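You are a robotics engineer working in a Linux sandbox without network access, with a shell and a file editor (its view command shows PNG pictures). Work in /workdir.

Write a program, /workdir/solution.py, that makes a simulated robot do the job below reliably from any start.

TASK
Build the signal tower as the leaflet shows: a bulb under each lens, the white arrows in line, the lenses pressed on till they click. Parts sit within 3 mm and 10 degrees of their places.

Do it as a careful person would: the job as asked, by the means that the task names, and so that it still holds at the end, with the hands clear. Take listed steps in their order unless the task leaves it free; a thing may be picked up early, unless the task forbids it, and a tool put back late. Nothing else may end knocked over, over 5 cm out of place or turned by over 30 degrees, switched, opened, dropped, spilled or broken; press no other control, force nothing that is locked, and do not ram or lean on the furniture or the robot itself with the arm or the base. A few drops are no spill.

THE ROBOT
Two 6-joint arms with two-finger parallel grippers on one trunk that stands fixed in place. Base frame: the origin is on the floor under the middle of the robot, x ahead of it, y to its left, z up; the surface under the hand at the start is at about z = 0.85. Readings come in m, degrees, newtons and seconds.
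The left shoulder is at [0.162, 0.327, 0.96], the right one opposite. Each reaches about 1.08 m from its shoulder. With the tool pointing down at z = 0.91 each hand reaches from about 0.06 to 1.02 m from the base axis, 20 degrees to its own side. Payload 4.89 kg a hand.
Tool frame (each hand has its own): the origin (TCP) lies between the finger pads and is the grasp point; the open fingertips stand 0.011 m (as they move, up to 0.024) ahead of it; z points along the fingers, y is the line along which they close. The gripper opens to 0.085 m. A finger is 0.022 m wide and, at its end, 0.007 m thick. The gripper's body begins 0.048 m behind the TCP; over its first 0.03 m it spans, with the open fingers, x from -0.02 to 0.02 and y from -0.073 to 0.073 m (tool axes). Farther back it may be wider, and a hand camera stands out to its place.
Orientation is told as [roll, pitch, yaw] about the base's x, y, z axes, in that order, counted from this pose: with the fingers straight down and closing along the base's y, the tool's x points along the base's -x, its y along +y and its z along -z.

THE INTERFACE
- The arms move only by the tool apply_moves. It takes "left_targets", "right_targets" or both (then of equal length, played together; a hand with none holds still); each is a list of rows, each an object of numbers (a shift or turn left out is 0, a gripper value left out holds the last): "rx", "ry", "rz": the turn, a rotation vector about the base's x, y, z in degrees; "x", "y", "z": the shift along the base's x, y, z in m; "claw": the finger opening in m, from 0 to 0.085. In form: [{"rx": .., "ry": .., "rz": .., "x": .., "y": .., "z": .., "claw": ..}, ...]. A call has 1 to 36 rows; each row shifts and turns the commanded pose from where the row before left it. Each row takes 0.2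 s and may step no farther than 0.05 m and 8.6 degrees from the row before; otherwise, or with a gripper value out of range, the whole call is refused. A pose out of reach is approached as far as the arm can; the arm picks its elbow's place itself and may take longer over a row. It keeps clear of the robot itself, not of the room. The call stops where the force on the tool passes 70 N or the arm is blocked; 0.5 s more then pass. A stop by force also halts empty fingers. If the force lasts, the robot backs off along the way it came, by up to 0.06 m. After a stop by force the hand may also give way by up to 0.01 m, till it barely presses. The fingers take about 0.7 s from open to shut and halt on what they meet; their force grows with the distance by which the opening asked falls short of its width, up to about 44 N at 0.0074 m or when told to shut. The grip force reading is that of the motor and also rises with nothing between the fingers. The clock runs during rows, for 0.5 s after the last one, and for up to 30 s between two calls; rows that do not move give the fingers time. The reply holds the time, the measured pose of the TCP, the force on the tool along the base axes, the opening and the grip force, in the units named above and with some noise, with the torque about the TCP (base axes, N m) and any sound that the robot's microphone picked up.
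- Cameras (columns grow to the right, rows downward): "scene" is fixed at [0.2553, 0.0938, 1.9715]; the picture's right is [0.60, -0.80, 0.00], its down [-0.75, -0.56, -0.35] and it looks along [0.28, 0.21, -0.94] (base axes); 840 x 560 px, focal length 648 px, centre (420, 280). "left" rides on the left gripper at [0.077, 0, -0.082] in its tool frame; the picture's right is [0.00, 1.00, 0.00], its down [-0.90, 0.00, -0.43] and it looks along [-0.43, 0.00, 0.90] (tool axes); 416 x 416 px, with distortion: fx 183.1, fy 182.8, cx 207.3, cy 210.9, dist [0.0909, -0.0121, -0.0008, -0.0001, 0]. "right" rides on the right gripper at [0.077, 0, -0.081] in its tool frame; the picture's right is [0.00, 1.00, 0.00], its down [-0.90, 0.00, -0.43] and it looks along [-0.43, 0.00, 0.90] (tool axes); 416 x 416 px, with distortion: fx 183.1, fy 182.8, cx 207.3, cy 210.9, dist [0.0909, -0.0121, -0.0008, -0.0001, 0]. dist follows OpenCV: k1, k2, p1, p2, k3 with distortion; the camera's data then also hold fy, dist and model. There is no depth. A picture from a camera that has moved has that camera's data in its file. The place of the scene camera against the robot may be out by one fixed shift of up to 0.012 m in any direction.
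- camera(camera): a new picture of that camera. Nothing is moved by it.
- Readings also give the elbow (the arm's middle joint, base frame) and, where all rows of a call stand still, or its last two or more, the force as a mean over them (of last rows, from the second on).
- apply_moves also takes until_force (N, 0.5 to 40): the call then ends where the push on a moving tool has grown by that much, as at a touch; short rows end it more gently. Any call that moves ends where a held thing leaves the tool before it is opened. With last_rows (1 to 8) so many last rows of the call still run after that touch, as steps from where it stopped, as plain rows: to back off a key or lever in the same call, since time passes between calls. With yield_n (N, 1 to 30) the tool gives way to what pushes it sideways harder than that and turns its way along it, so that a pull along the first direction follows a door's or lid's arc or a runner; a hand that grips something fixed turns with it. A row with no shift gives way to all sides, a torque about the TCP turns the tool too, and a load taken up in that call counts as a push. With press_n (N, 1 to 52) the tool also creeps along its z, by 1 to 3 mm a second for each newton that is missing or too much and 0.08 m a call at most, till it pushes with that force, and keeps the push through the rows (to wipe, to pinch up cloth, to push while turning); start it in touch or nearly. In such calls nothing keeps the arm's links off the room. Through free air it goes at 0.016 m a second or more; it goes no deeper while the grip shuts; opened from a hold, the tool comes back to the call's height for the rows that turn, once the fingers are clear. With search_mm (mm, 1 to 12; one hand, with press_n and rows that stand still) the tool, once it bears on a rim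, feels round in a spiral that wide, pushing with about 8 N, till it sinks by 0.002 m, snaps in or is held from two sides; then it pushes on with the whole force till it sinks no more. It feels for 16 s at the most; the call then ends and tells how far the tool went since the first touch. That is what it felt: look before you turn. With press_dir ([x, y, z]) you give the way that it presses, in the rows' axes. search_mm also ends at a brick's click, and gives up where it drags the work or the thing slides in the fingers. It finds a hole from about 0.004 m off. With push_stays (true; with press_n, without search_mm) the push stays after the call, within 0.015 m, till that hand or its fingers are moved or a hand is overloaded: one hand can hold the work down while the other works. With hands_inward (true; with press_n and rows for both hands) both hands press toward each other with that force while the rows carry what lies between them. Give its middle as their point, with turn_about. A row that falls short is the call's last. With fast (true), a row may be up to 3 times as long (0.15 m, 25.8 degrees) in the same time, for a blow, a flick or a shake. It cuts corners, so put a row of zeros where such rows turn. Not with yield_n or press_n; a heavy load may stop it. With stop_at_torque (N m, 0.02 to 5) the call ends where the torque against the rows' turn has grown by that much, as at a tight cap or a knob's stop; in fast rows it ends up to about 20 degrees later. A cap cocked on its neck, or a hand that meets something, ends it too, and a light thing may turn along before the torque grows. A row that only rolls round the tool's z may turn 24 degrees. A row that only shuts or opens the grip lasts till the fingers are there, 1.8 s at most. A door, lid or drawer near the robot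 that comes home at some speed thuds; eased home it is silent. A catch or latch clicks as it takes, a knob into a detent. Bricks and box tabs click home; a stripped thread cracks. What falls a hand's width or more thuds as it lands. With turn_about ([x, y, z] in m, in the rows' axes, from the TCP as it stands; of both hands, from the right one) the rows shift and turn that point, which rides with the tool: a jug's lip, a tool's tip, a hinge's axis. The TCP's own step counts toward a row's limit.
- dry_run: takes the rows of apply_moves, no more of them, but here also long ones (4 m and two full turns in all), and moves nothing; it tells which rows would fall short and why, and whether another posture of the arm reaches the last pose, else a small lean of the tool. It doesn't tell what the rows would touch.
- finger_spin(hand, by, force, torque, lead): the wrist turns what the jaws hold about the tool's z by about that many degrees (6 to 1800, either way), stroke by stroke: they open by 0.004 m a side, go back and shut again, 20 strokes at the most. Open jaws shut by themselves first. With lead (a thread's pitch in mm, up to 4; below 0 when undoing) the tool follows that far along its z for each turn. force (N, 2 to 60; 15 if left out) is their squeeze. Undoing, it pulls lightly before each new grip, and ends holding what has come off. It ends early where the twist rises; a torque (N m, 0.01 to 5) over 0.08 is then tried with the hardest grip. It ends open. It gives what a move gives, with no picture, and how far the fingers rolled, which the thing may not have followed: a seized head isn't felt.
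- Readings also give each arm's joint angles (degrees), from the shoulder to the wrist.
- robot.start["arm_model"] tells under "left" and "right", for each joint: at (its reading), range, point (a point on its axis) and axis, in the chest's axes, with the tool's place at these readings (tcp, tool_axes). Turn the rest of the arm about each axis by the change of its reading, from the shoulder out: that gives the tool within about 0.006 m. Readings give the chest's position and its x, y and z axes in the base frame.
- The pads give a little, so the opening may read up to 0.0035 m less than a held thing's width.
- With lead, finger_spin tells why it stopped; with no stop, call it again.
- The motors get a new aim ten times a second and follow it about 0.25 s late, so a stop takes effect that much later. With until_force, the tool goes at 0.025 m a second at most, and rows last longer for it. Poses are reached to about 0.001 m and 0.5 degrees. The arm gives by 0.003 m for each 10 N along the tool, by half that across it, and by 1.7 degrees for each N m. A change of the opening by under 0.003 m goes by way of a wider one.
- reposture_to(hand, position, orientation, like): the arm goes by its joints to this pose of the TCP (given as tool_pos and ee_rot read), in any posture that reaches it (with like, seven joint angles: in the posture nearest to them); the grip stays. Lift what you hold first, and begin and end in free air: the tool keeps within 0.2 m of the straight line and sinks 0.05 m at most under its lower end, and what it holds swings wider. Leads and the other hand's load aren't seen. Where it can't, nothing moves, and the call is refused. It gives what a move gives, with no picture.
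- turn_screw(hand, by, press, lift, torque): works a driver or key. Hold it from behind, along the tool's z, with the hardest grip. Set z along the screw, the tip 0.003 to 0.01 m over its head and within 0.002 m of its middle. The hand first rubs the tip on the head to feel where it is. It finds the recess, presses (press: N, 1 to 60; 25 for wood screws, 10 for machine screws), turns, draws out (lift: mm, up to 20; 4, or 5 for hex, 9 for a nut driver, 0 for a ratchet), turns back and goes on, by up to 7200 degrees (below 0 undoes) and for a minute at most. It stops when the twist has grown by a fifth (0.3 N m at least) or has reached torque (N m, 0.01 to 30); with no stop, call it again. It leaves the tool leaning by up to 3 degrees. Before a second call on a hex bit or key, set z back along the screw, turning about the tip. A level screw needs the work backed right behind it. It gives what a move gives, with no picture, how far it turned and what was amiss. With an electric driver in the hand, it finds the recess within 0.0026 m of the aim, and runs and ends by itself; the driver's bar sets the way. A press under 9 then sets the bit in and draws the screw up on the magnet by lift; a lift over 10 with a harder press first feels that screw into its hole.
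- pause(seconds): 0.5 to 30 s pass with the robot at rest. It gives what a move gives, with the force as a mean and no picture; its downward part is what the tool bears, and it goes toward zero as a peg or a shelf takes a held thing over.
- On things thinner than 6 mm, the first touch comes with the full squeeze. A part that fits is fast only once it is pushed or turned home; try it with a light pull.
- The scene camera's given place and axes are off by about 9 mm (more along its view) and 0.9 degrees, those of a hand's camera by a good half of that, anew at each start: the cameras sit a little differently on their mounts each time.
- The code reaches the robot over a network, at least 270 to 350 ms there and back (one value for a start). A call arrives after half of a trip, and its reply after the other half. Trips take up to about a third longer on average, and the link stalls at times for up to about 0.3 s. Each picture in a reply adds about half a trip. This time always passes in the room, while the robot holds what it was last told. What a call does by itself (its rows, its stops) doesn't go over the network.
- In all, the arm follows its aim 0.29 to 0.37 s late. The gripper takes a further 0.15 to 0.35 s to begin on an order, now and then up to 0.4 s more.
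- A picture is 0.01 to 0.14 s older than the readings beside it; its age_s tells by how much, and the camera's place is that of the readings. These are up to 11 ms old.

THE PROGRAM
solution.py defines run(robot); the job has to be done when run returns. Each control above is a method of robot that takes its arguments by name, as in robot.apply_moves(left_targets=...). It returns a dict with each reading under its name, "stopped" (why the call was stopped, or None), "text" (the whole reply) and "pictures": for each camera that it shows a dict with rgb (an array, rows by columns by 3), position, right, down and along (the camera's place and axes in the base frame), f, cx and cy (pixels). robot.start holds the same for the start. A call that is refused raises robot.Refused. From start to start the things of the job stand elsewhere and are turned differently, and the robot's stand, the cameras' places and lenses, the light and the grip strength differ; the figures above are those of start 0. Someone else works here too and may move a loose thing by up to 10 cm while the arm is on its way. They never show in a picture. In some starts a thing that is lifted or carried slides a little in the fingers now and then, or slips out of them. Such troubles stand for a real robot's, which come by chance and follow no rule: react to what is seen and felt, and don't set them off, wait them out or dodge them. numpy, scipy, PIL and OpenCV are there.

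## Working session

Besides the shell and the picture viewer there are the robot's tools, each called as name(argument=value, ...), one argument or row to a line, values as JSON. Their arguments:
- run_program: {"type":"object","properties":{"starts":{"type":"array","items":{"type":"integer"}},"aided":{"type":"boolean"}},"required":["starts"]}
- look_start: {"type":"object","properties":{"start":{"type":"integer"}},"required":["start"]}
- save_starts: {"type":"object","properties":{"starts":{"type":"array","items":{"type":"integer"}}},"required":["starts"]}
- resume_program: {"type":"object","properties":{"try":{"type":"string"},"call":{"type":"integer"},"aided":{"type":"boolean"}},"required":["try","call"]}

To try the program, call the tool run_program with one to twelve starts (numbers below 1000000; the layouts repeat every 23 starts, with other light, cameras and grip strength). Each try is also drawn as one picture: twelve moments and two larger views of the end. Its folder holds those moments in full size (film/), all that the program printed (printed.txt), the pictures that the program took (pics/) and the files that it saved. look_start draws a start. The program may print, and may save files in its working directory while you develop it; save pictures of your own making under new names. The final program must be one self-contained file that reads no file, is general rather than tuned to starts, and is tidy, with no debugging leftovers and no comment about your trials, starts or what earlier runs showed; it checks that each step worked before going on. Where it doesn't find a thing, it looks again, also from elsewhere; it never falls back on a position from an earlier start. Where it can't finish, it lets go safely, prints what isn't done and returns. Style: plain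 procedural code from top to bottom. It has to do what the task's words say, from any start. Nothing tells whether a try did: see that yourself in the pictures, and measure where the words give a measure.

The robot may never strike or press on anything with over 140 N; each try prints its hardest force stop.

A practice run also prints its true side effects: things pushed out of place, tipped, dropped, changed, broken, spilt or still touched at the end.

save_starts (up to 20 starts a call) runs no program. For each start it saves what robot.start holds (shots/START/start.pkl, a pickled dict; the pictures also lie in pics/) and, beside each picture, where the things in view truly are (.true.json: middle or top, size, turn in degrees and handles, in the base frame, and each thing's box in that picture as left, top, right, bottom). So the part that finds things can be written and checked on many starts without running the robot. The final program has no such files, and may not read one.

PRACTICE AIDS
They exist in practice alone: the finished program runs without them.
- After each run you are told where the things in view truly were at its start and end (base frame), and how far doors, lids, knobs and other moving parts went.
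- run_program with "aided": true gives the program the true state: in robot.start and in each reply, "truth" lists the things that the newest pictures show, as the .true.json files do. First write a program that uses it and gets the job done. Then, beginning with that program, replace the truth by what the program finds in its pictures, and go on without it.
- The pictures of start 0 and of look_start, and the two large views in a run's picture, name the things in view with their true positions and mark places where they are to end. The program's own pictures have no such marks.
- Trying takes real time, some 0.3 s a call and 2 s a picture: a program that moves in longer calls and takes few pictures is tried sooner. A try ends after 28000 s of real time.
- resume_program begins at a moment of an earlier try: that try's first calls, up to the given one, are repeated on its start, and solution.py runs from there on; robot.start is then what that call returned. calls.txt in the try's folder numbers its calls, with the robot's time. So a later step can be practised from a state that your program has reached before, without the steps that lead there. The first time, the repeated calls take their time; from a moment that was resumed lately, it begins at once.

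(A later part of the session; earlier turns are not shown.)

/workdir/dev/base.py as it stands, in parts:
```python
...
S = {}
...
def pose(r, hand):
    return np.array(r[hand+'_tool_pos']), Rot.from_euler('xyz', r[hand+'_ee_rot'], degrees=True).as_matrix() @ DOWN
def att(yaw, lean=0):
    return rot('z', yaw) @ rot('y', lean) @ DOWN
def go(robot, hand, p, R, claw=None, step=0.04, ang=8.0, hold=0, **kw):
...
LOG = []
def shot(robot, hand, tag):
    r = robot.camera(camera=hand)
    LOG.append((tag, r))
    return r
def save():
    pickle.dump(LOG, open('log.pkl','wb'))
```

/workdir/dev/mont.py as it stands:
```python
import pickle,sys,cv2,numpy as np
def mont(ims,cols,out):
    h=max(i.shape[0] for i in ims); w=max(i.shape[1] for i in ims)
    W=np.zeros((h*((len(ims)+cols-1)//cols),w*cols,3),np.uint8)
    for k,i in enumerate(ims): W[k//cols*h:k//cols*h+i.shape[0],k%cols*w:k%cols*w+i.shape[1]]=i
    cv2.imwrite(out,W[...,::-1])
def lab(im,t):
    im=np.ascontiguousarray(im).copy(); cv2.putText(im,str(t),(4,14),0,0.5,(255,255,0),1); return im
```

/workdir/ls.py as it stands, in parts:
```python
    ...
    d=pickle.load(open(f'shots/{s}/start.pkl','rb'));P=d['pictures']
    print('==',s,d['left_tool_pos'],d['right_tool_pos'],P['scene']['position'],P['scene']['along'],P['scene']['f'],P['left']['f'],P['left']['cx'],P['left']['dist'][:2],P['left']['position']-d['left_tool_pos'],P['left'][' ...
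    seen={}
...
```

View /workdir/v/a.png

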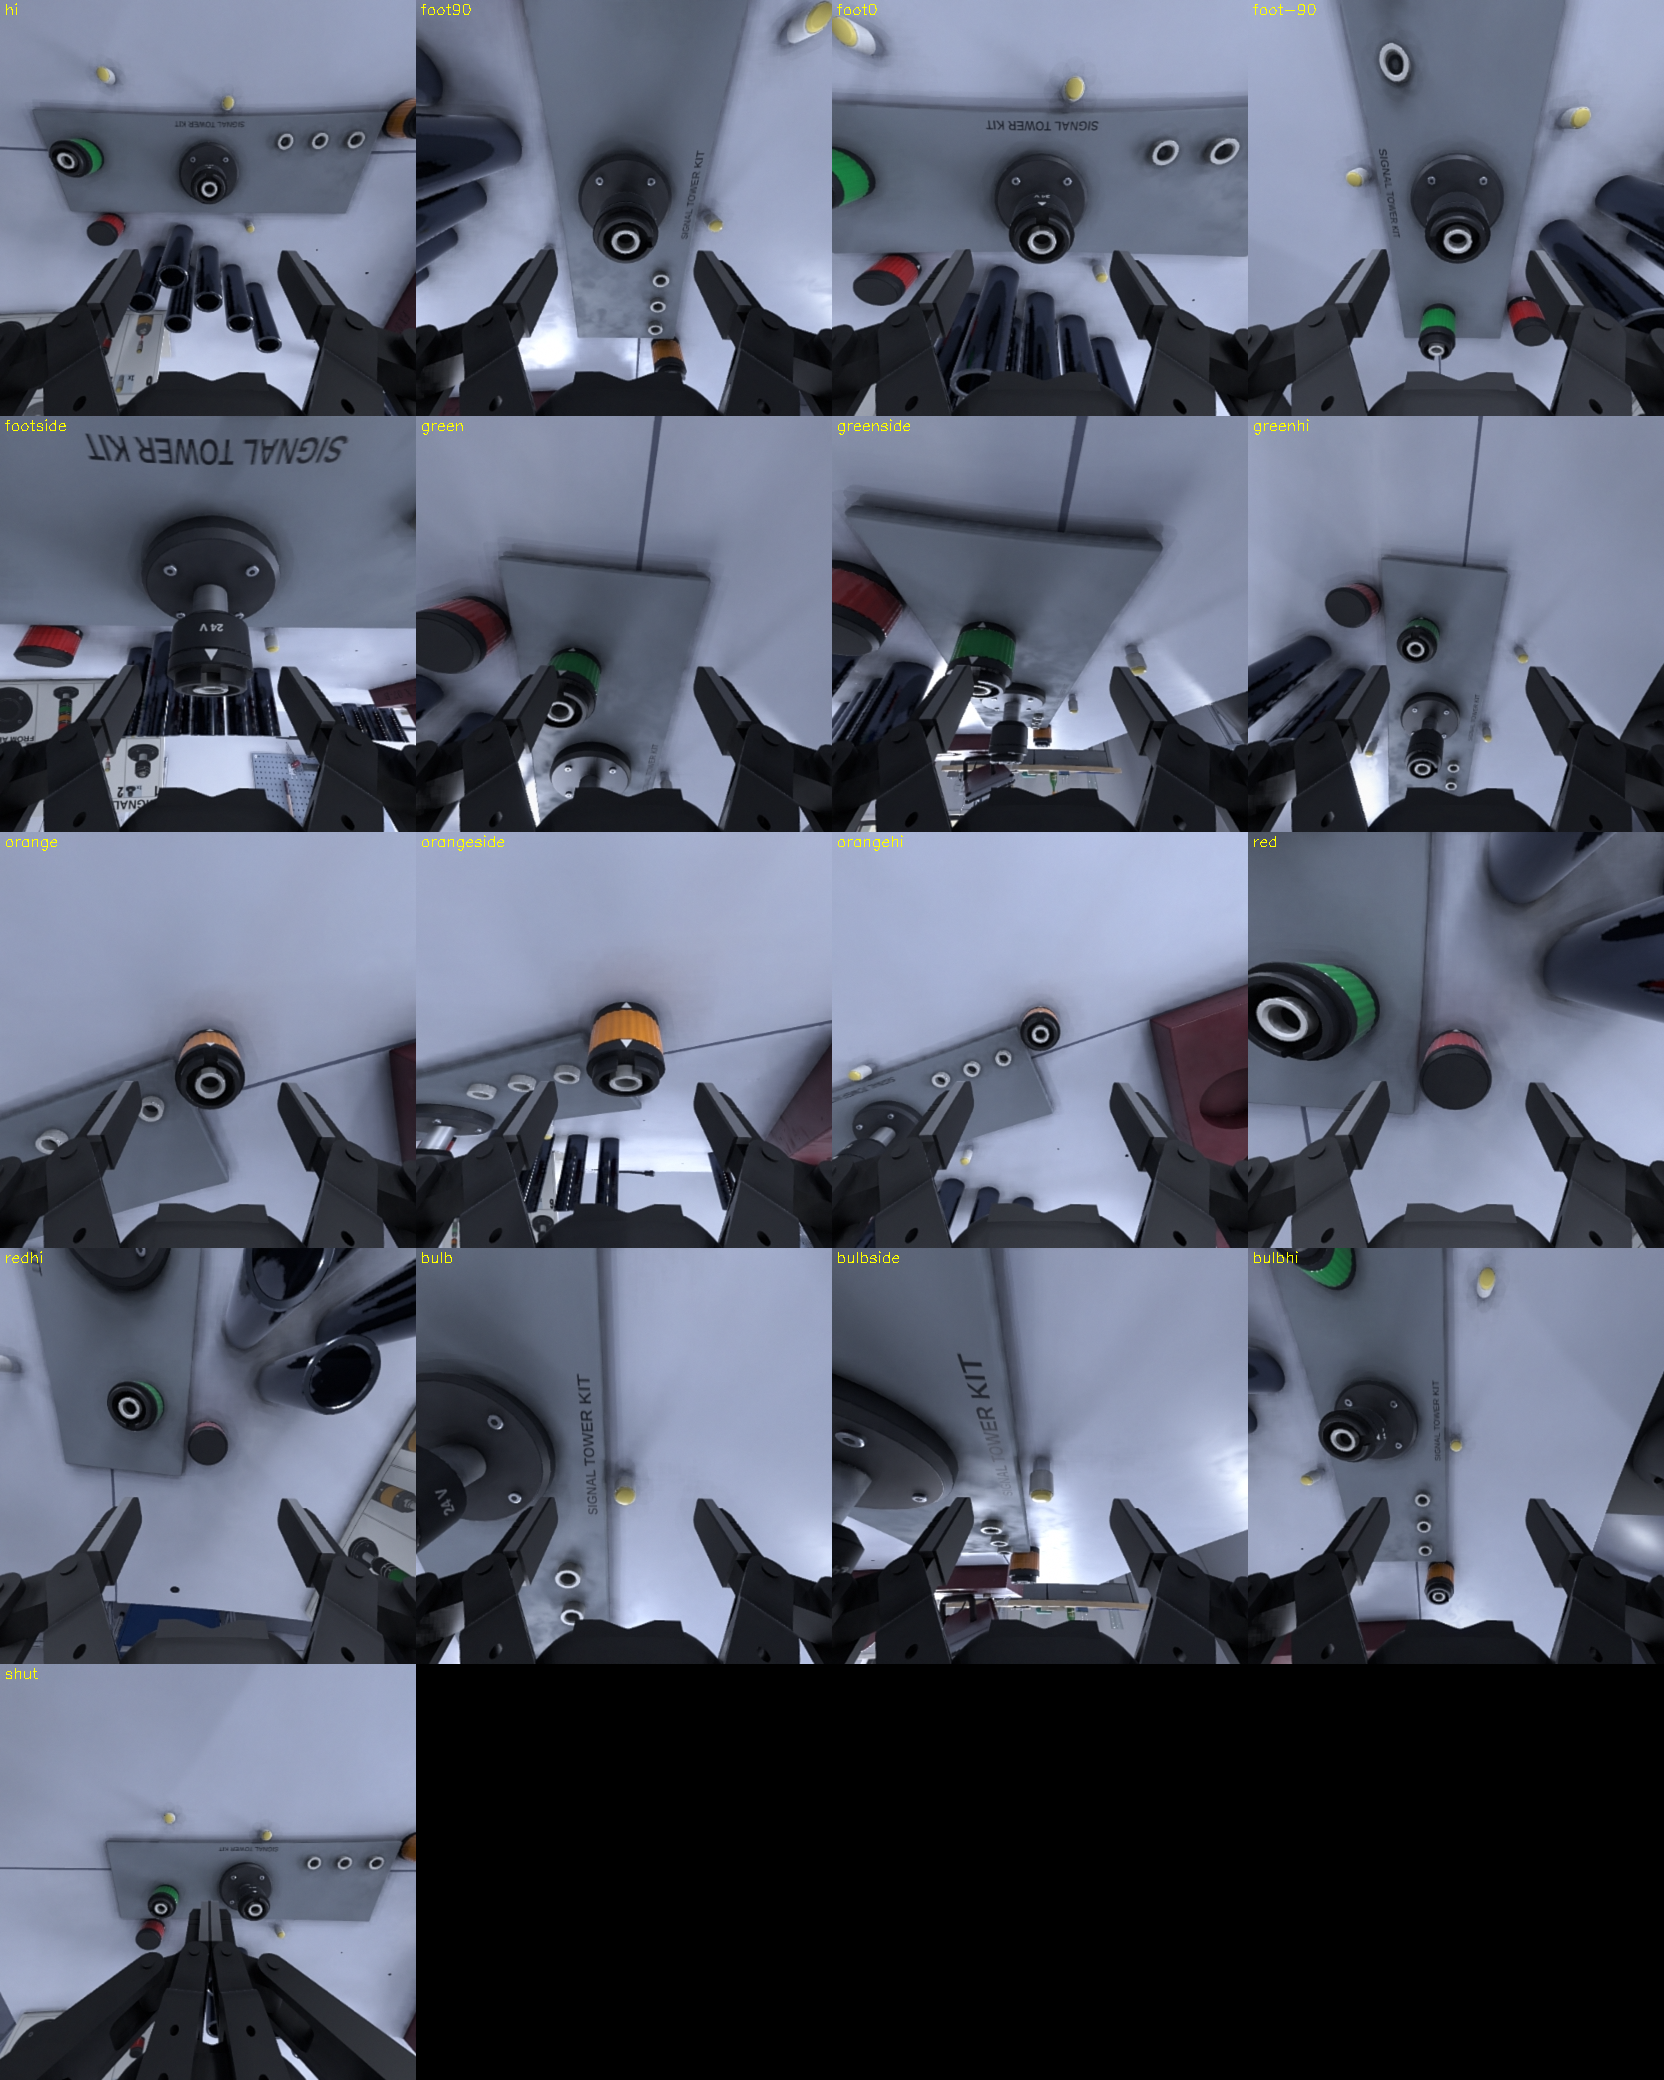

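```bash
cd /workdir; python3 -c "
import sys;sys.path.insert(0,'dev')
from mont import *
L=dict(pickle.load(open('runs/005_start0/log.pkl','rb')))
def c(t,x,y,h=55,g=0.6):
    im=L[t]['pictures']['left']['rgb'][y-h:y+h,x-h:x+h][::-1,::-1]
    im=(255*(im/255.)**g).astype(np.uint8)
    return lab(cv2.resize(im,(500,500),interpolation=cv2.INTER_CUBIC),t)
mont([c('foot0',210,215),c('footside',210,235),c('orange',210,240),c('orangeside',210,218),c('red',208,240),c('bulbside',210,230,30,1)],3,'v/a.png')
"
```

```text
(no output)
```

View /workdir/v/a.png

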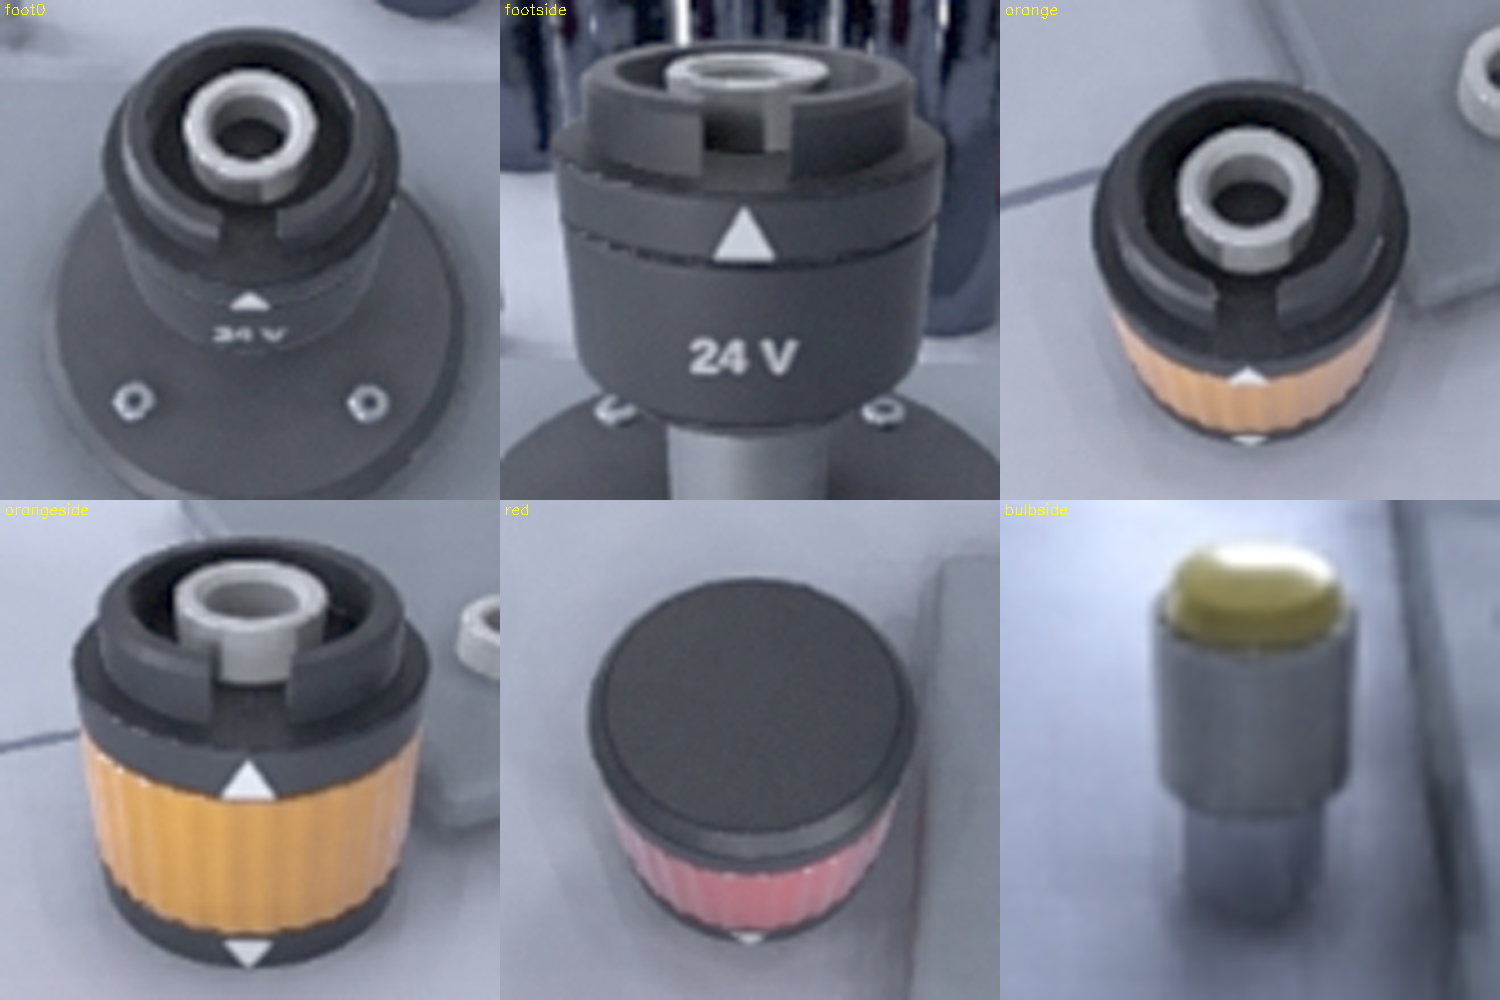

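```bash
cd /workdir; cat > dev/e2.py <<'E'
def tr(robot,h,name):
    r=shot(robot,h,name)
    print('   T',name,[(t['name'][:5],t['centre'],t['yaw'],t['tilt']) for t in r['truth'] if name in t['name']])
    return [t for t in r['truth'] if name in t['name']]
KNOWN=None
def pr(tag,r,h='left'):
    extra={k:v for k,v in r.items() if not k.startswith(('left','right','chest')) and k not in ('text','truth','pictures','time') and v}
    print(tag,r['time'],r[h+'_tool_pos'],r[h+'_ee_rot'],r[h+'_contact_force'],r[h+'_wrist_torque'],r[h+'_finger_gap'],r[h+'_grasp_force'],extra)
def run(robot):
    S['r'] = robot.start
    h='left'
    go(robot,h,[0.45,0.28,1.15],att(0))
    for yaw,claw in ((0,0.085),(90,0.085),(90,0.03)):
        go(robot,h,[0.45,0.28,1.15],att(yaw),claw=claw,hold=3)
        go(robot,'right',[0.45,0.08,1.26],att(90,-64.5),hold=3); shot(robot,'right','grip'); LOG[-1][1]['state']=S['r']
    go(robot,'right',[0.35,-0.3,1.2],att(0))
    go(robot,h,[0.43,0.395,1.0],att(90),claw=0.04)
    go(robot,h,[0.43,0.395,0.92],att(90),hold=2)
    b=min(tr(robot,h,'bulb'),key=lambda t:np.hypot(t['centre'][0]-0.43,t['centre'][1]-0.395))
    p=np.array(b['centre'])+[0,0,0.0195]
    go(robot,h,p+[0,0,0.04],att(90))
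    pr('down',go(robot,h,p,att(90),step=0.01,hold=2))
    pr('shut',go(robot,h,p,att(90),claw=0.0,hold=2)); tr(robot,h,'bulb')
    pr('up',go(robot,h,[p[0],p[1],1.0],att(90))); tr(robot,h,'bulb')
    F=np.array([0.53,0.37,0])
    for off in (0.003,0.002,0.001,0.0):
        pr('over %g'%off,go(robot,h,F+[off,0,0.985],att(0),hold=3)); tr(robot,h,'bulb')
        pr(' in',go(robot,h,F+[off,0,0.966],att(0),step=0.001,until_force=4))
        pr(' p',robot.pause(seconds=0.5))
    tr(robot,h,'bulb')
    r=robot.apply_moves(left_targets=[{'x':0}]*8,press_n=15); S['r']=r; S['cmdleft']=None; pr('press',r)
    p,R=pose(r,h)
    pr('pull',go(robot,h,p+[0,0,0.004],R,step=0.001,until_force=4,hold=2)); tr(robot,h,'bulb')
    pr('back',go(robot,h,p,R,step=0.001,hold=2))
    pr('open',go(robot,h,p,R,claw=0.04)); tr(robot,h,'bulb')
    go(robot,h,F+[0,0,1.03],att(0)); tr(robot,h,'bulb')
    go(robot,h,[0.505,0.177,1.03],att(95),claw=0.075)
    go(robot,h,[0.505,0.177,0.96],att(95))
    g=tr(robot,h,'green')[0]
    p=np.array(g['centre'])+[0,0,0.006]; y=g['yaw']+90
    go(robot,h,p+[0,0,0.06],att(y),hold=2); tr(robot,h,'green')
    pr('down',go(robot,h,p,att(y),step=0.01,hold=2)); tr(robot,h,'green')
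    pr('shut',go(robot,h,p,att(y),claw=0.0,hold=2)); tr(robot,h,'green')
    pr('up',go(robot,h,[p[0],p[1],1.02],att(y))); tr(robot,h,'green')
    go(robot,h,F+[0,0,1.02],att(0))
    for off,dy in ((0.003,0),(0.0015,0),(0,12),(0,6),(0,0)):
        pr('over %g %g'%(off,dy),go(robot,h,F+[off,0,0.98],att(dy),step=0.01,hold=3)); tr(robot,h,'green')
        pr(' in',go(robot,h,F+[off,0,0.962],att(dy),step=0.001,until_force=4))
        pr(' p',robot.pause(seconds=0.5))
    for n in (8,15,22,30,40):
        r=robot.apply_moves(left_targets=[{'x':0}]*6,press_n=n); S['r']=r; S['cmdleft']=None; pr('press %d'%n,r)
        if 'click' in r['text']: print(r['text'])
    tr(robot,h,'green')
    p,R=pose(r,h)
    pr('pull',go(robot,h,p+[0,0,0.004],R,step=0.0005,until_force=5,hold=2)); tr(robot,h,'green')
    pr('back',go(robot,h,p,R,step=0.001,hold=2))
    pr('open',go(robot,h,p,R,claw=0.075))
    go(robot,h,F+[0,0,1.04],att(0)); tr(robot,h,'green')
    save()
E
cat dev/base.py dev/e2.py > solution.py
```

```text
(no output)
```

run_program(
  starts=[0],
  aided=true,
)

```text
start 0: the program ran to its end; ended at 152 s after 89 calls; force stops 0; side effects: none; picture: runs/006_start0/film.png
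truly, at the start (base frame, m): bulb middle [0.43, 0.395, 0.865], turned -52.0 degrees; bulb middle [0.631, 0.448, 0.865], turned -59.0 degrees; bulb middle [0.404, 0.235, 0.865], turned -93.0 degrees; green lens middle [0.505, 0.177, 0.886], turned 5.0 degrees; orange lens middle [0.455, 0.651, 0.874], turned -111.0 degrees; red lens middle [0.636, 0.181, 0.871], turned -173.0 degrees; tower foot middle [0.53, 0.37, 0.903], turned -90.0 degrees; emergency stop button middle [0.538, 0.936, 0.995], slid to 0.0 (shut 0.0, open 0.005); grey kit board middle [0.525, 0.37, 0.86], turned -90.0 degrees; loose back film margin middle [0.674, 0.901, 1.019], turned to -0.0 degrees (shut -100.0, open 100.0)
truly, at the end (base frame, m): bulb middle [0.631, 0.448, 0.865], turned -59.0 degrees; bulb middle [0.404, 0.235, 0.865], turned -93.0 degrees; green lens middle [0.53, 0.37, 0.961], turned -90.0 degrees; orange lens middle [0.455, 0.651, 0.874], turned -111.0 degrees; red lens middle [0.636, 0.181, 0.871], turned -173.0 degrees; tower foot middle [0.53, 0.37, 0.903], turned -90.0 degrees; grey kit board middle [0.525, 0.37, 0.86], turned -90.0 degrees; black cylinder middle [0.66, 0.317, 0.909], turned 21.0 degrees; black cylinder middle [0.71, 0.37, 0.909], turned -16.0 degrees; black cylinder middle [0.712, 0.264, 0.909], turned 58.0 degrees; black cylinder middle [0.759, 0.424, 0.909], turned -53.0 degrees; black cylinder middle [0.762, 0.319, 0.909], turned 95.0 degrees; black cylinder middle [0.813, 0.478, 0.909], turned -90.0 degrees
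truly, parts that move: emergency stop button slides from 0 (shut) to 5 (open) mm: 0 at the start, 0 to 0 on the way, 0 at the end; loose back film margin turns from -100 (shut) to 100 (open) degrees: -0 at the start, -0 to -0 on the way, -0 at the end
 6.2] [0.5, -2.6, -2.2] [0.05, 0.09, -0.05] 0.049 43.6 {}
over 0 0 126.5 [0.5297, 0.3702, 0.9807] [0.1, -0.1, -0.1] [-0.5, -0.7, -0.1] [0.02, 0.01, -0.02] 0.049 43.5 {'heard': 'pop'}
   T green [('green', [0.53, 0.37, 0.975], -90.0, 0)]
STOP stopped in row 19 (left hand): the force on the tool changed by as much as was asked; the commanded pose now lies on the row's line, as far along as the tool got
 in 131.5 [0.5303, 0.37, 0.9668] [0.1, 0.0, -0.1] [2.8, -1.6, -1.3] [0.05, 0.05, -0.01] 0.049 43.7 {'stopped': "stopped in row 19 (left hand): the force on the tool changed by as much as was asked; the commanded pose now lies on the row's line, as far along as the tool got", 'heard': 'snap', 'stopped in row 19 (left hand)': "the force on the tool changed by as much as was asked; the commanded pose now lies on the row's line, as far along as the tool got"}
 p 132.9 [0.5303, 0.37, 0.9668] [0.1, 0.0, -0.1] [1.4, -1.3, -1.7] [-0.01, 0.04, 0.04] 0.049 43.5 {}
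press 8 135.2 [0.5303, 0.3701, 0.9667] [0.0, -0.1, -0.1] [0.9, -3.7, 7.1] [-0.02, 0.13, -0.01] 0.049 43.9 {}
press 15 137.3 [0.5303, 0.3701, 0.9667] [0.0, -0.1, -0.2] [-0.7, -2.9, 14.3] [-0.04, 0.14, -0.06] 0.049 43.6 {}
press 22 139.6 [0.5303, 0.3702, 0.9667] [0.0, -0.2, -0.2] [-2.3, -2.7, 21.3] [-0.06, 0.16, 0.01] 0.049 43.3 {}
press 30 141.9 [0.5304, 0.3702, 0.9667] [0.0, -0.3, -0.2] [-3.9, -3.2, 30.3] [-0.13, 0.18, -0.01] 0.049 43.2 {}
press 40 144.1 [0.5305, 0.3702, 0.9666] [0.0, -0.5, -0.2] [-5.1, -2.4, 39.5] [-0.08, 0.23, 0.02] 0.049 43.8 {}
   T green [('green', [0.53, 0.37, 0.961], -90.0, 0)]
STOP stopped in row 3 (left hand): the force on the tool changed by as much as was asked; the commanded pose now lies on the row's line, as far along as the tool got
pull 145.9 [0.5306, 0.3703, 0.9666] [0.0, -0.4, -0.1] [0.7, -0.6, 0.1] [-0.03, -0.19, 0.01] 0.049 43.1 {'stopped': "stopped in row 3 (left hand): the force on the tool changed by as much as was asked; the commanded pose now lies on the row's line, as far along as the tool got", 'stopped in row 3 (left hand)': "the force on the tool changed by as much as was asked; the commanded pose now lies on the row's line, as far along as the tool got"}
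   T green [('green', [0.53, 0.37, 0.961], -90.0, 0)]
back 148.1 [0.5306, 0.3703, 0.9666] [0.0, -0.4, -0.1] [1.9, -2.5, 2.1] [-0.03, -0.1, -0.04] 0.049 43.0 {}
open 149.7 [0.529, 0.3708, 0.9655] [0.0, -0.4, -0.2] [0.5, -0.1, 0.1] [0.01, 0.0, 0.0] 0.0746 0.0 {}
   T green [('green', [0.53, 0.37, 0.961], -90.0, 0)]
```

```bash
cd /workdir; grep -v ^STOP runs/006_start0/printed.txt | sed -E "s/'stopped': \"stopped in row ([0-9]+)[^\"]*\"/ST\1/; s/'stopped in[^\"]*\"[^\"]*\"//" | sed -E "s/\('bulb', \[0.(631|404)[^)]*\)//g" | cut -c1-260; python3 -c "
import sys;sys.path.insert(0,'dev')
from mont import *
L=pickle.load(open('runs/006_start0/log.pkl','rb'))
im=[lab(list(r['pictures'].values())[0]['rgb'],t+str(i)) for i,(t,r) in enumerate(L)]
print(len(im))
mont([im[i] for i in (0,1,2,4,5,9,10,13,16,18,19,24)],4,'v/a.png')
"
```

```text
   T bulb [('bulb', [0.43, 0.395, 0.865], -52.0, 0), , ]
down 32.7 [0.4303, 0.3941, 0.8844] [0.1, 0.0, 89.9] [0.2, 0.3, -0.2] [0.01, 0.0, -0.01] 0.0403 0.0 {}
shut 35.1 [0.4307, 0.3941, 0.886] [-0.1, 0.0, 89.9] [1.5, -0.5, 3.4] [-0.04, -0.01, -0.03] 0.0159 44.0 {}
   T bulb [('bulb', [0.431, 0.395, 0.865], -53.0, 1), , ]
up 37.2 [0.4302, 0.3949, 1.0006] [0.1, 0.0, 89.9] [-0.4, 0.0, 0.9] [-0.01, -0.01, -0.04] 0.0159 44.3 {}
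   T bulb [('bulb', [0.43, 0.396, 0.98], -53.0, 1), , ]
over 0.003 41.7 [0.5317, 0.3699, 0.9852] [0.0, -0.1, -0.1] [0.5, 0.1, -0.5] [-0.02, -0.02, -0.02] 0.0159 43.7 {}
   T bulb [('bulb', [0.532, 0.37, 0.964], -143.0, 1), , ]
 in 44.3 [0.5325, 0.3695, 0.9811] [0.0, -0.1, -0.1] [-0.1, 0.4, 1.3] [-0.03, 0.01, 0.0] 0.0159 43.4 {ST6, }
 p 45.6 [0.5324, 0.3694, 0.9811] [0.0, -0.1, -0.1] [-0.3, -0.1, 0.3] [0.01, 0.0, -0.02] 0.0159 43.6 {}
over 0.002 47.4 [0.5328, 0.3708, 0.9853] [0.0, -0.1, -0.1] [0.2, 0.0, 0.6] [-0.02, 0.02, 0.02] 0.0158 43.8 {}
   T bulb [('bulb', [0.534, 0.371, 0.964], -143.0, 1), , ]
 in 50.3 [0.5317, 0.3704, 0.9808] [0.0, -0.1, -0.1] [-0.1, -0.6, 0.7] [0.0, 0.01, -0.02] 0.0158 44.3 {ST8, }
 p 51.6 [0.5325, 0.371, 0.981] [0.0, -0.1, -0.1] [0.5, 0.0, 1.4] [0.0, -0.02, 0.04] 0.0158 43.7 {}
over 0.001 53.4 [0.5317, 0.3702, 0.9851] [0.0, -0.1, -0.1] [0.7, 0.2, -1.6] [-0.02, 0.02, -0.03] 0.0158 43.8 {}
   T bulb [('bulb', [0.533, 0.37, 0.964], -143.0, 1), , ]
 in 56.4 [0.5309, 0.3697, 0.9797] [0.0, -0.1, -0.1] [-1.0, -0.4, 0.8] [-0.01, -0.01, 0.0] 0.0158 44.0 {ST8, }
 p 57.7 [0.5309, 0.3697, 0.9798] [0.0, -0.1, -0.1] [0.1, -0.6, 0.6] [-0.01, 0.0, -0.02] 0.0158 43.7 {}
over 0 59.5 [0.5304, 0.3702, 0.9854] [0.0, -0.1, 0.4] [-0.1, 0.2, 0.1] [0.02, 0.0, 0.0] 0.0158 43.6 {}
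   T bulb [('bulb', [0.531, 0.37, 0.964], -142.0, 1), , ]
 in 62.8 [0.5303, 0.3701, 0.9791] [0.0, 0.0, 0.4] [-1.4, -1.0, 1.5] [-0.02, 0.0, 0.04] 0.0158 43.6 {ST10, }
 p 64.2 [0.5304, 0.3701, 0.9793] [0.0, -0.1, 0.4] [-0.1, -0.3, -0.3] [-0.01, 0.02, -0.02] 0.0158 43.3 {}
   T bulb [('bulb', [0.531, 0.37, 0.958], -142.0, 0), , ]
press 67.2 [0.5302, 0.37, 0.973] [-0.1, 0.1, 0.4] [-2.4, -0.3, 12.4] [0.0, 0.06, -0.01] 0.0158 43.9 {}
pull 68.6 [0.5302, 0.3699, 0.9731] [-0.1, 0.2, 0.4] [-0.1, 0.1, 1.1] [-0.01, 0.02, 0.0] 0.0158 43.4 {ST3, }
   T bulb [('bulb', [0.531, 0.37, 0.952], -142.0, 0), , ]
back 70.7 [0.5302, 0.3699, 0.9731] [-0.1, 0.2, 0.4] [-0.4, 0.5, 0.3] [0.01, 0.0, -0.05] 0.0158 43.5 {}
open 72.5 [0.5308, 0.3704, 0.9724] [-0.1, 0.2, 0.4] [0.2, 0.3, 0.2] [0.01, -0.02, -0.04] 0.0404 0.0 {}
   T bulb [('bulb', [0.531, 0.37, 0.952], -143.0, 0), , ]
   T bulb [('bulb', [0.531, 0.37, 0.952], -143.0, 0), , ]
   T green [('green', [0.505, 0.177, 0.886], 5.0, 0)]
   T green [('green', [0.505, 0.177, 0.886], 5.0, 0)]
down 85.0 [0.5051, 0.1771, 0.8914] [0.1, 0.1, 95.0] [0.4, -0.2, 0.4] [-0.01, -0.01, 0.0] 0.0754 0.0 {}
   T green [('green', [0.505, 0.177, 0.886], 5.0, 0)]
shut 88.5 [0.5051, 0.1771, 0.8915] [0.1, 0.1, 95.0] [1.0, 0.0, 0.6] [-0.02, 0.0, 0.01] 0.049 43.6 {}
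   T green [('green', [0.505, 0.177, 0.886], 5.0, 0)]
up 90.8 [0.5035, 0.176, 1.0182] [0.2, 0.0, 95.0] [0.8, 0.4, 0.2] [-0.01, -0.03, -0.01] 0.049 44.0 {}
   T green [('green', [0.504, 0.176, 1.013], 5.0, 0)]
over 0.003 0 97.3 [0.5329, 0.3699, 0.9798] [0.0, 0.2, 0.1] [-0.6, 0.4, -0.1] [0.02, -0.02, -0.01] 0.049 43.3 {}
   T green [('green', [0.533, 0.37, 0.974], -90.0, 0)]
 in 100.6 [0.5329, 0.3703, 0.9735] [0.0, 0.2, 0.1] [0.4, 0.6, -0.4] [0.0, 0.04, 0.0] 0.049 43.5 {ST10, }
 p 102.0 [0.5329, 0.3703, 0.9735] [0.0, 0.2, 0.1] [-1.4, 1.4, 0.6] [-0.05, 0.0, 0.01] 0.049 43.5 {}
over 0.0015 0 103.8 [0.5321, 0.3698, 0.9801] [0.0, 0.2, 0.1] [0.2, 0.3, -0.8] [-0.02, 0.0, -0.03] 0.049 43.2 {}
   T green [('green', [0.532, 0.37, 0.975], -90.0, 0)]
 in 108.3 [0.5315, 0.3699, 0.9677] [0.0, 0.2, 0.1] [-2.4, -0.4, 0.8] [0.03, 0.05, 0.0] 0.049 43.4 {ST15, }
 p 109.7 [0.5318, 0.3698, 0.9677] [0.1, 0.4, 0.1] [-3.0, 1.3, -0.5] [-0.01, 0.06, 0.0] 0.049 43.6 {}
over 0 12 111.8 [0.5304, 0.369, 0.9804] [0.0, -0.2, 11.6] [0.4, -0.1, -0.4] [0.02, 0.01, -0.01] 0.049 43.6 {}
   T green [('green', [0.53, 0.369, 0.975], -78.0, 0)]
 in 115.2 [0.5305, 0.3691, 0.9736] [0.0, -0.2, 11.6] [-0.2, 0.1, 0.9] [-0.01, 0.0, -0.03] 0.049 44.1 {ST11, }
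 p 116.6 [0.5305, 0.3691, 0.9736] [0.0, -0.2, 11.6] [-0.9, 0.0, 0.8] [-0.01, 0.0, 0.02] 0.049 43.8 {}
over 0 6 118.3 [0.5291, 0.3707, 0.9797] [0.0, -0.2, 6.2] [-0.4, -0.5, -1.0] [0.04, -0.02, 0.03] 0.049 43.6 {}
   T green [('green', [0.529, 0.371, 0.974], -84.0, 0)]
 in 123.1 [0.5304, 0.3701, 0.9667] [0.0, 0.0, 6.2] [0.8, -2.8, -1.3] [0.04, 0.1, 0.0] 0.049 43.4 {ST18, 'heard': 'snap', }
 p 124.5 [0.5304, 0.3701, 0.9667] [0.0, 0.0, 6.2] [0.5, -2.6, -2.2] [0.05, 0.09, -0.05] 0.049 43.6 {}
over 0 0 126.5 [0.5297, 0.3702, 0.9807] [0.1, -0.1, -0.1] [-0.5, -0.7, -0.1] [0.02, 0.01, -0.02] 0.049 43.5 {'heard': 'pop'}
   T green [('green', [0.53, 0.37, 0.975], -90.0, 0)]
 in 131.5 [0.5303, 0.37, 0.9668] [0.1, 0.0, -0.1] [2.8, -1.6, -1.3] [0.05, 0.05, -0.01] 0.049 43.7 {ST19, 'heard': 'snap', }
 p 132.9 [0.5303, 0.37, 0.9668] [0.1, 0.0, -0.1] [1.4, -1.3, -1.7] [-0.01, 0.04, 0.04] 0.049 43.5 {}
press 8 135.2 [0.5303, 0.3701, 0.9667] [0.0, -0.1, -0.1] [0.9, -3.7, 7.1] [-0.02, 0.13, -0.01] 0.049 43.9 {}
press 15 137.3 [0.5303, 0.3701, 0.9667] [0.0, -0.1, -0.2] [-0.7, -2.9, 14.3] [-0.04, 0.14, -0.06] 0.049 43.6 {}
press 22 139.6 [0.5303, 0.3702, 0.9667] [0.0, -0.2, -0.2] [-2.3, -2.7, 21.3] [-0.06, 0.16, 0.01] 0.049 43.3 {}
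press 30 141.9 [0.5304, 0.3702, 0.9667] [0.0, -0.3, -0.2] [-3.9, -3.2, 30.3] [-0.13, 0.18, -0.01] 0.049 43.2 {}
press 40 144.1 [0.5305, 0.3702, 0.9666] [0.0, -0.5, -0.2] [-5.1, -2.4, 39.5] [-0.08, 0.23, 0.02] 0.049 43.8 {}
   T green [('green', [0.53, 0.37, 0.961], -90.0, 0)]
pull 145.9 [0.5306, 0.3703, 0.9666] [0.0, -0.4, -0.1] [0.7, -0.6, 0.1] [-0.03, -0.19, 0.01] 0.049 43.1 {ST3, }
   T green [('green', [0.53, 0.37, 0.961], -90.0, 0)]
back 148.1 [0.5306, 0.3703, 0.9666] [0.0, -0.4, -0.1] [1.9, -2.5, 2.1] [-0.03, -0.1, -0.04] 0.049 43.0 {}
open 149.7 [0.529, 0.3708, 0.9655] [0.0, -0.4, -0.2] [0.5, -0.1, 0.1] [0.01, 0.0, 0.0] 0.0746 0.0 {}
   T green [('green', [0.53, 0.37, 0.961], -90.0, 0)]
27
```

View /workdir/v/a.png

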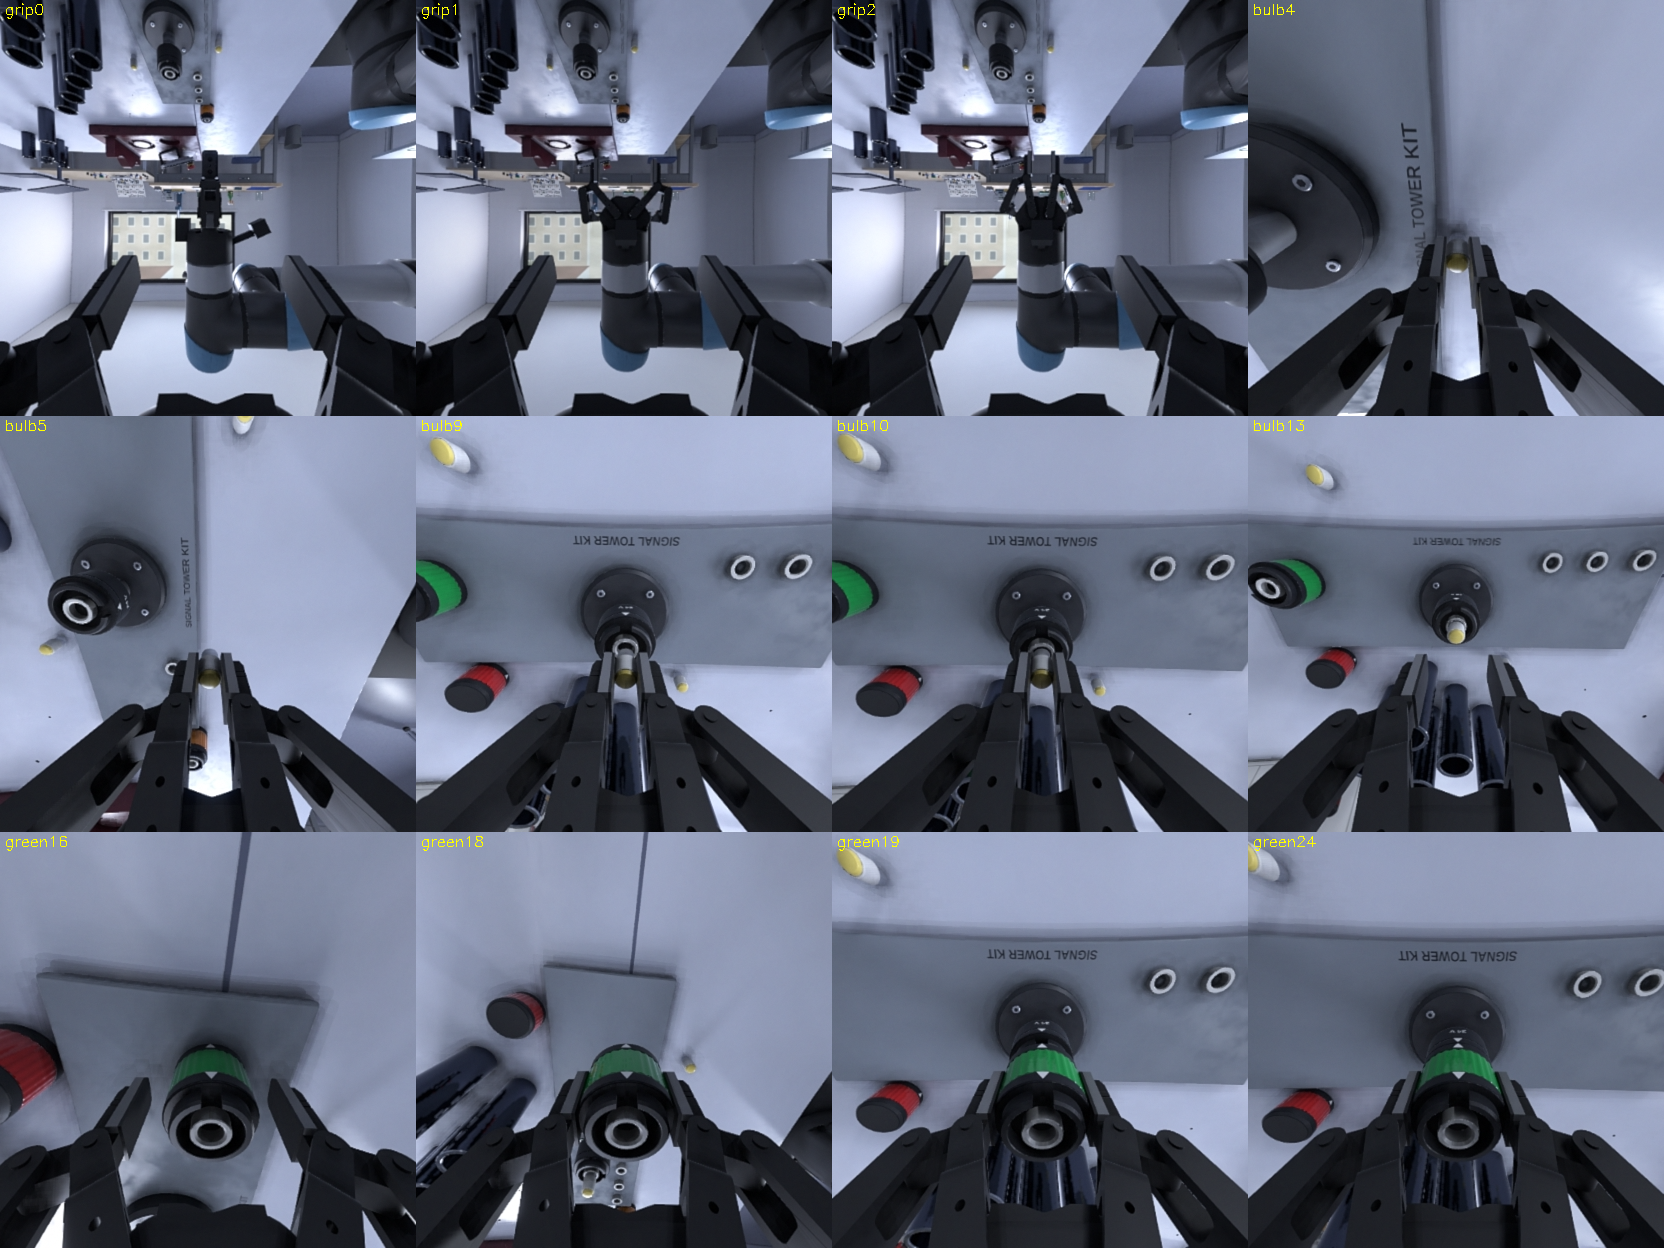

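```bash
cd /workdir; cat > dev/t1.py <<'E'
import sys;sys.path.insert(0,'dev')
from mont import *
from base import *
L=pickle.load(open('runs/006_start0/log.pkl','rb'))
def proj(c,P):
    q=(P-c['position'])@np.array([c['right'],c['down'],c['along']]).T
    x=q[...,0]/q[...,2];y=q[...,1]/q[...,2];r=x*x+y*y;k=1+c['dist'][0]*r+c['dist'][1]*r*r
    return np.stack([x*k*c['f']+c['cx'],y*k*c['fy']+c['cy']],-1).astype(np.float32)
ims=[]
for i,ax in ((0,0),(1,1),(2,1)):
    r=L[i][1];c=r['pictures']['right'];p,R=pose(r['state'],'left')
    a,z=np.meshgrid(np.arange(-120,120,.4)/1000,np.arange(-310,40,.4)/1000)
    P=p+a[...,None]*R[:,ax]+z[...,None]*R[:,2]
    uv=proj(c,P);im=cv2.remap(c['rgb'],uv[...,0],uv[...,1],cv2.INTER_CUBIC)
    im=(255*(im/255.)**.6).astype(np.uint8)
    for v in range(-120,121,20):
        x=int((v+120)/.4); im[::3,min(x,599)]=(255,255,0); cv2.putText(im,str(v),(x-12,870),0,.4,(255,0,0))
    for v in range(-300,41,20):
        y=int((v+310)/.4); im[min(y,874),::3]=(255,255,0); cv2.putText(im,str(v),(0,y),0,.4,(255,0,0))
    ims.append(im)
mont(ims,3,'v/a.png')
E
python3 dev/t1.py
```

```text
(no output)
```

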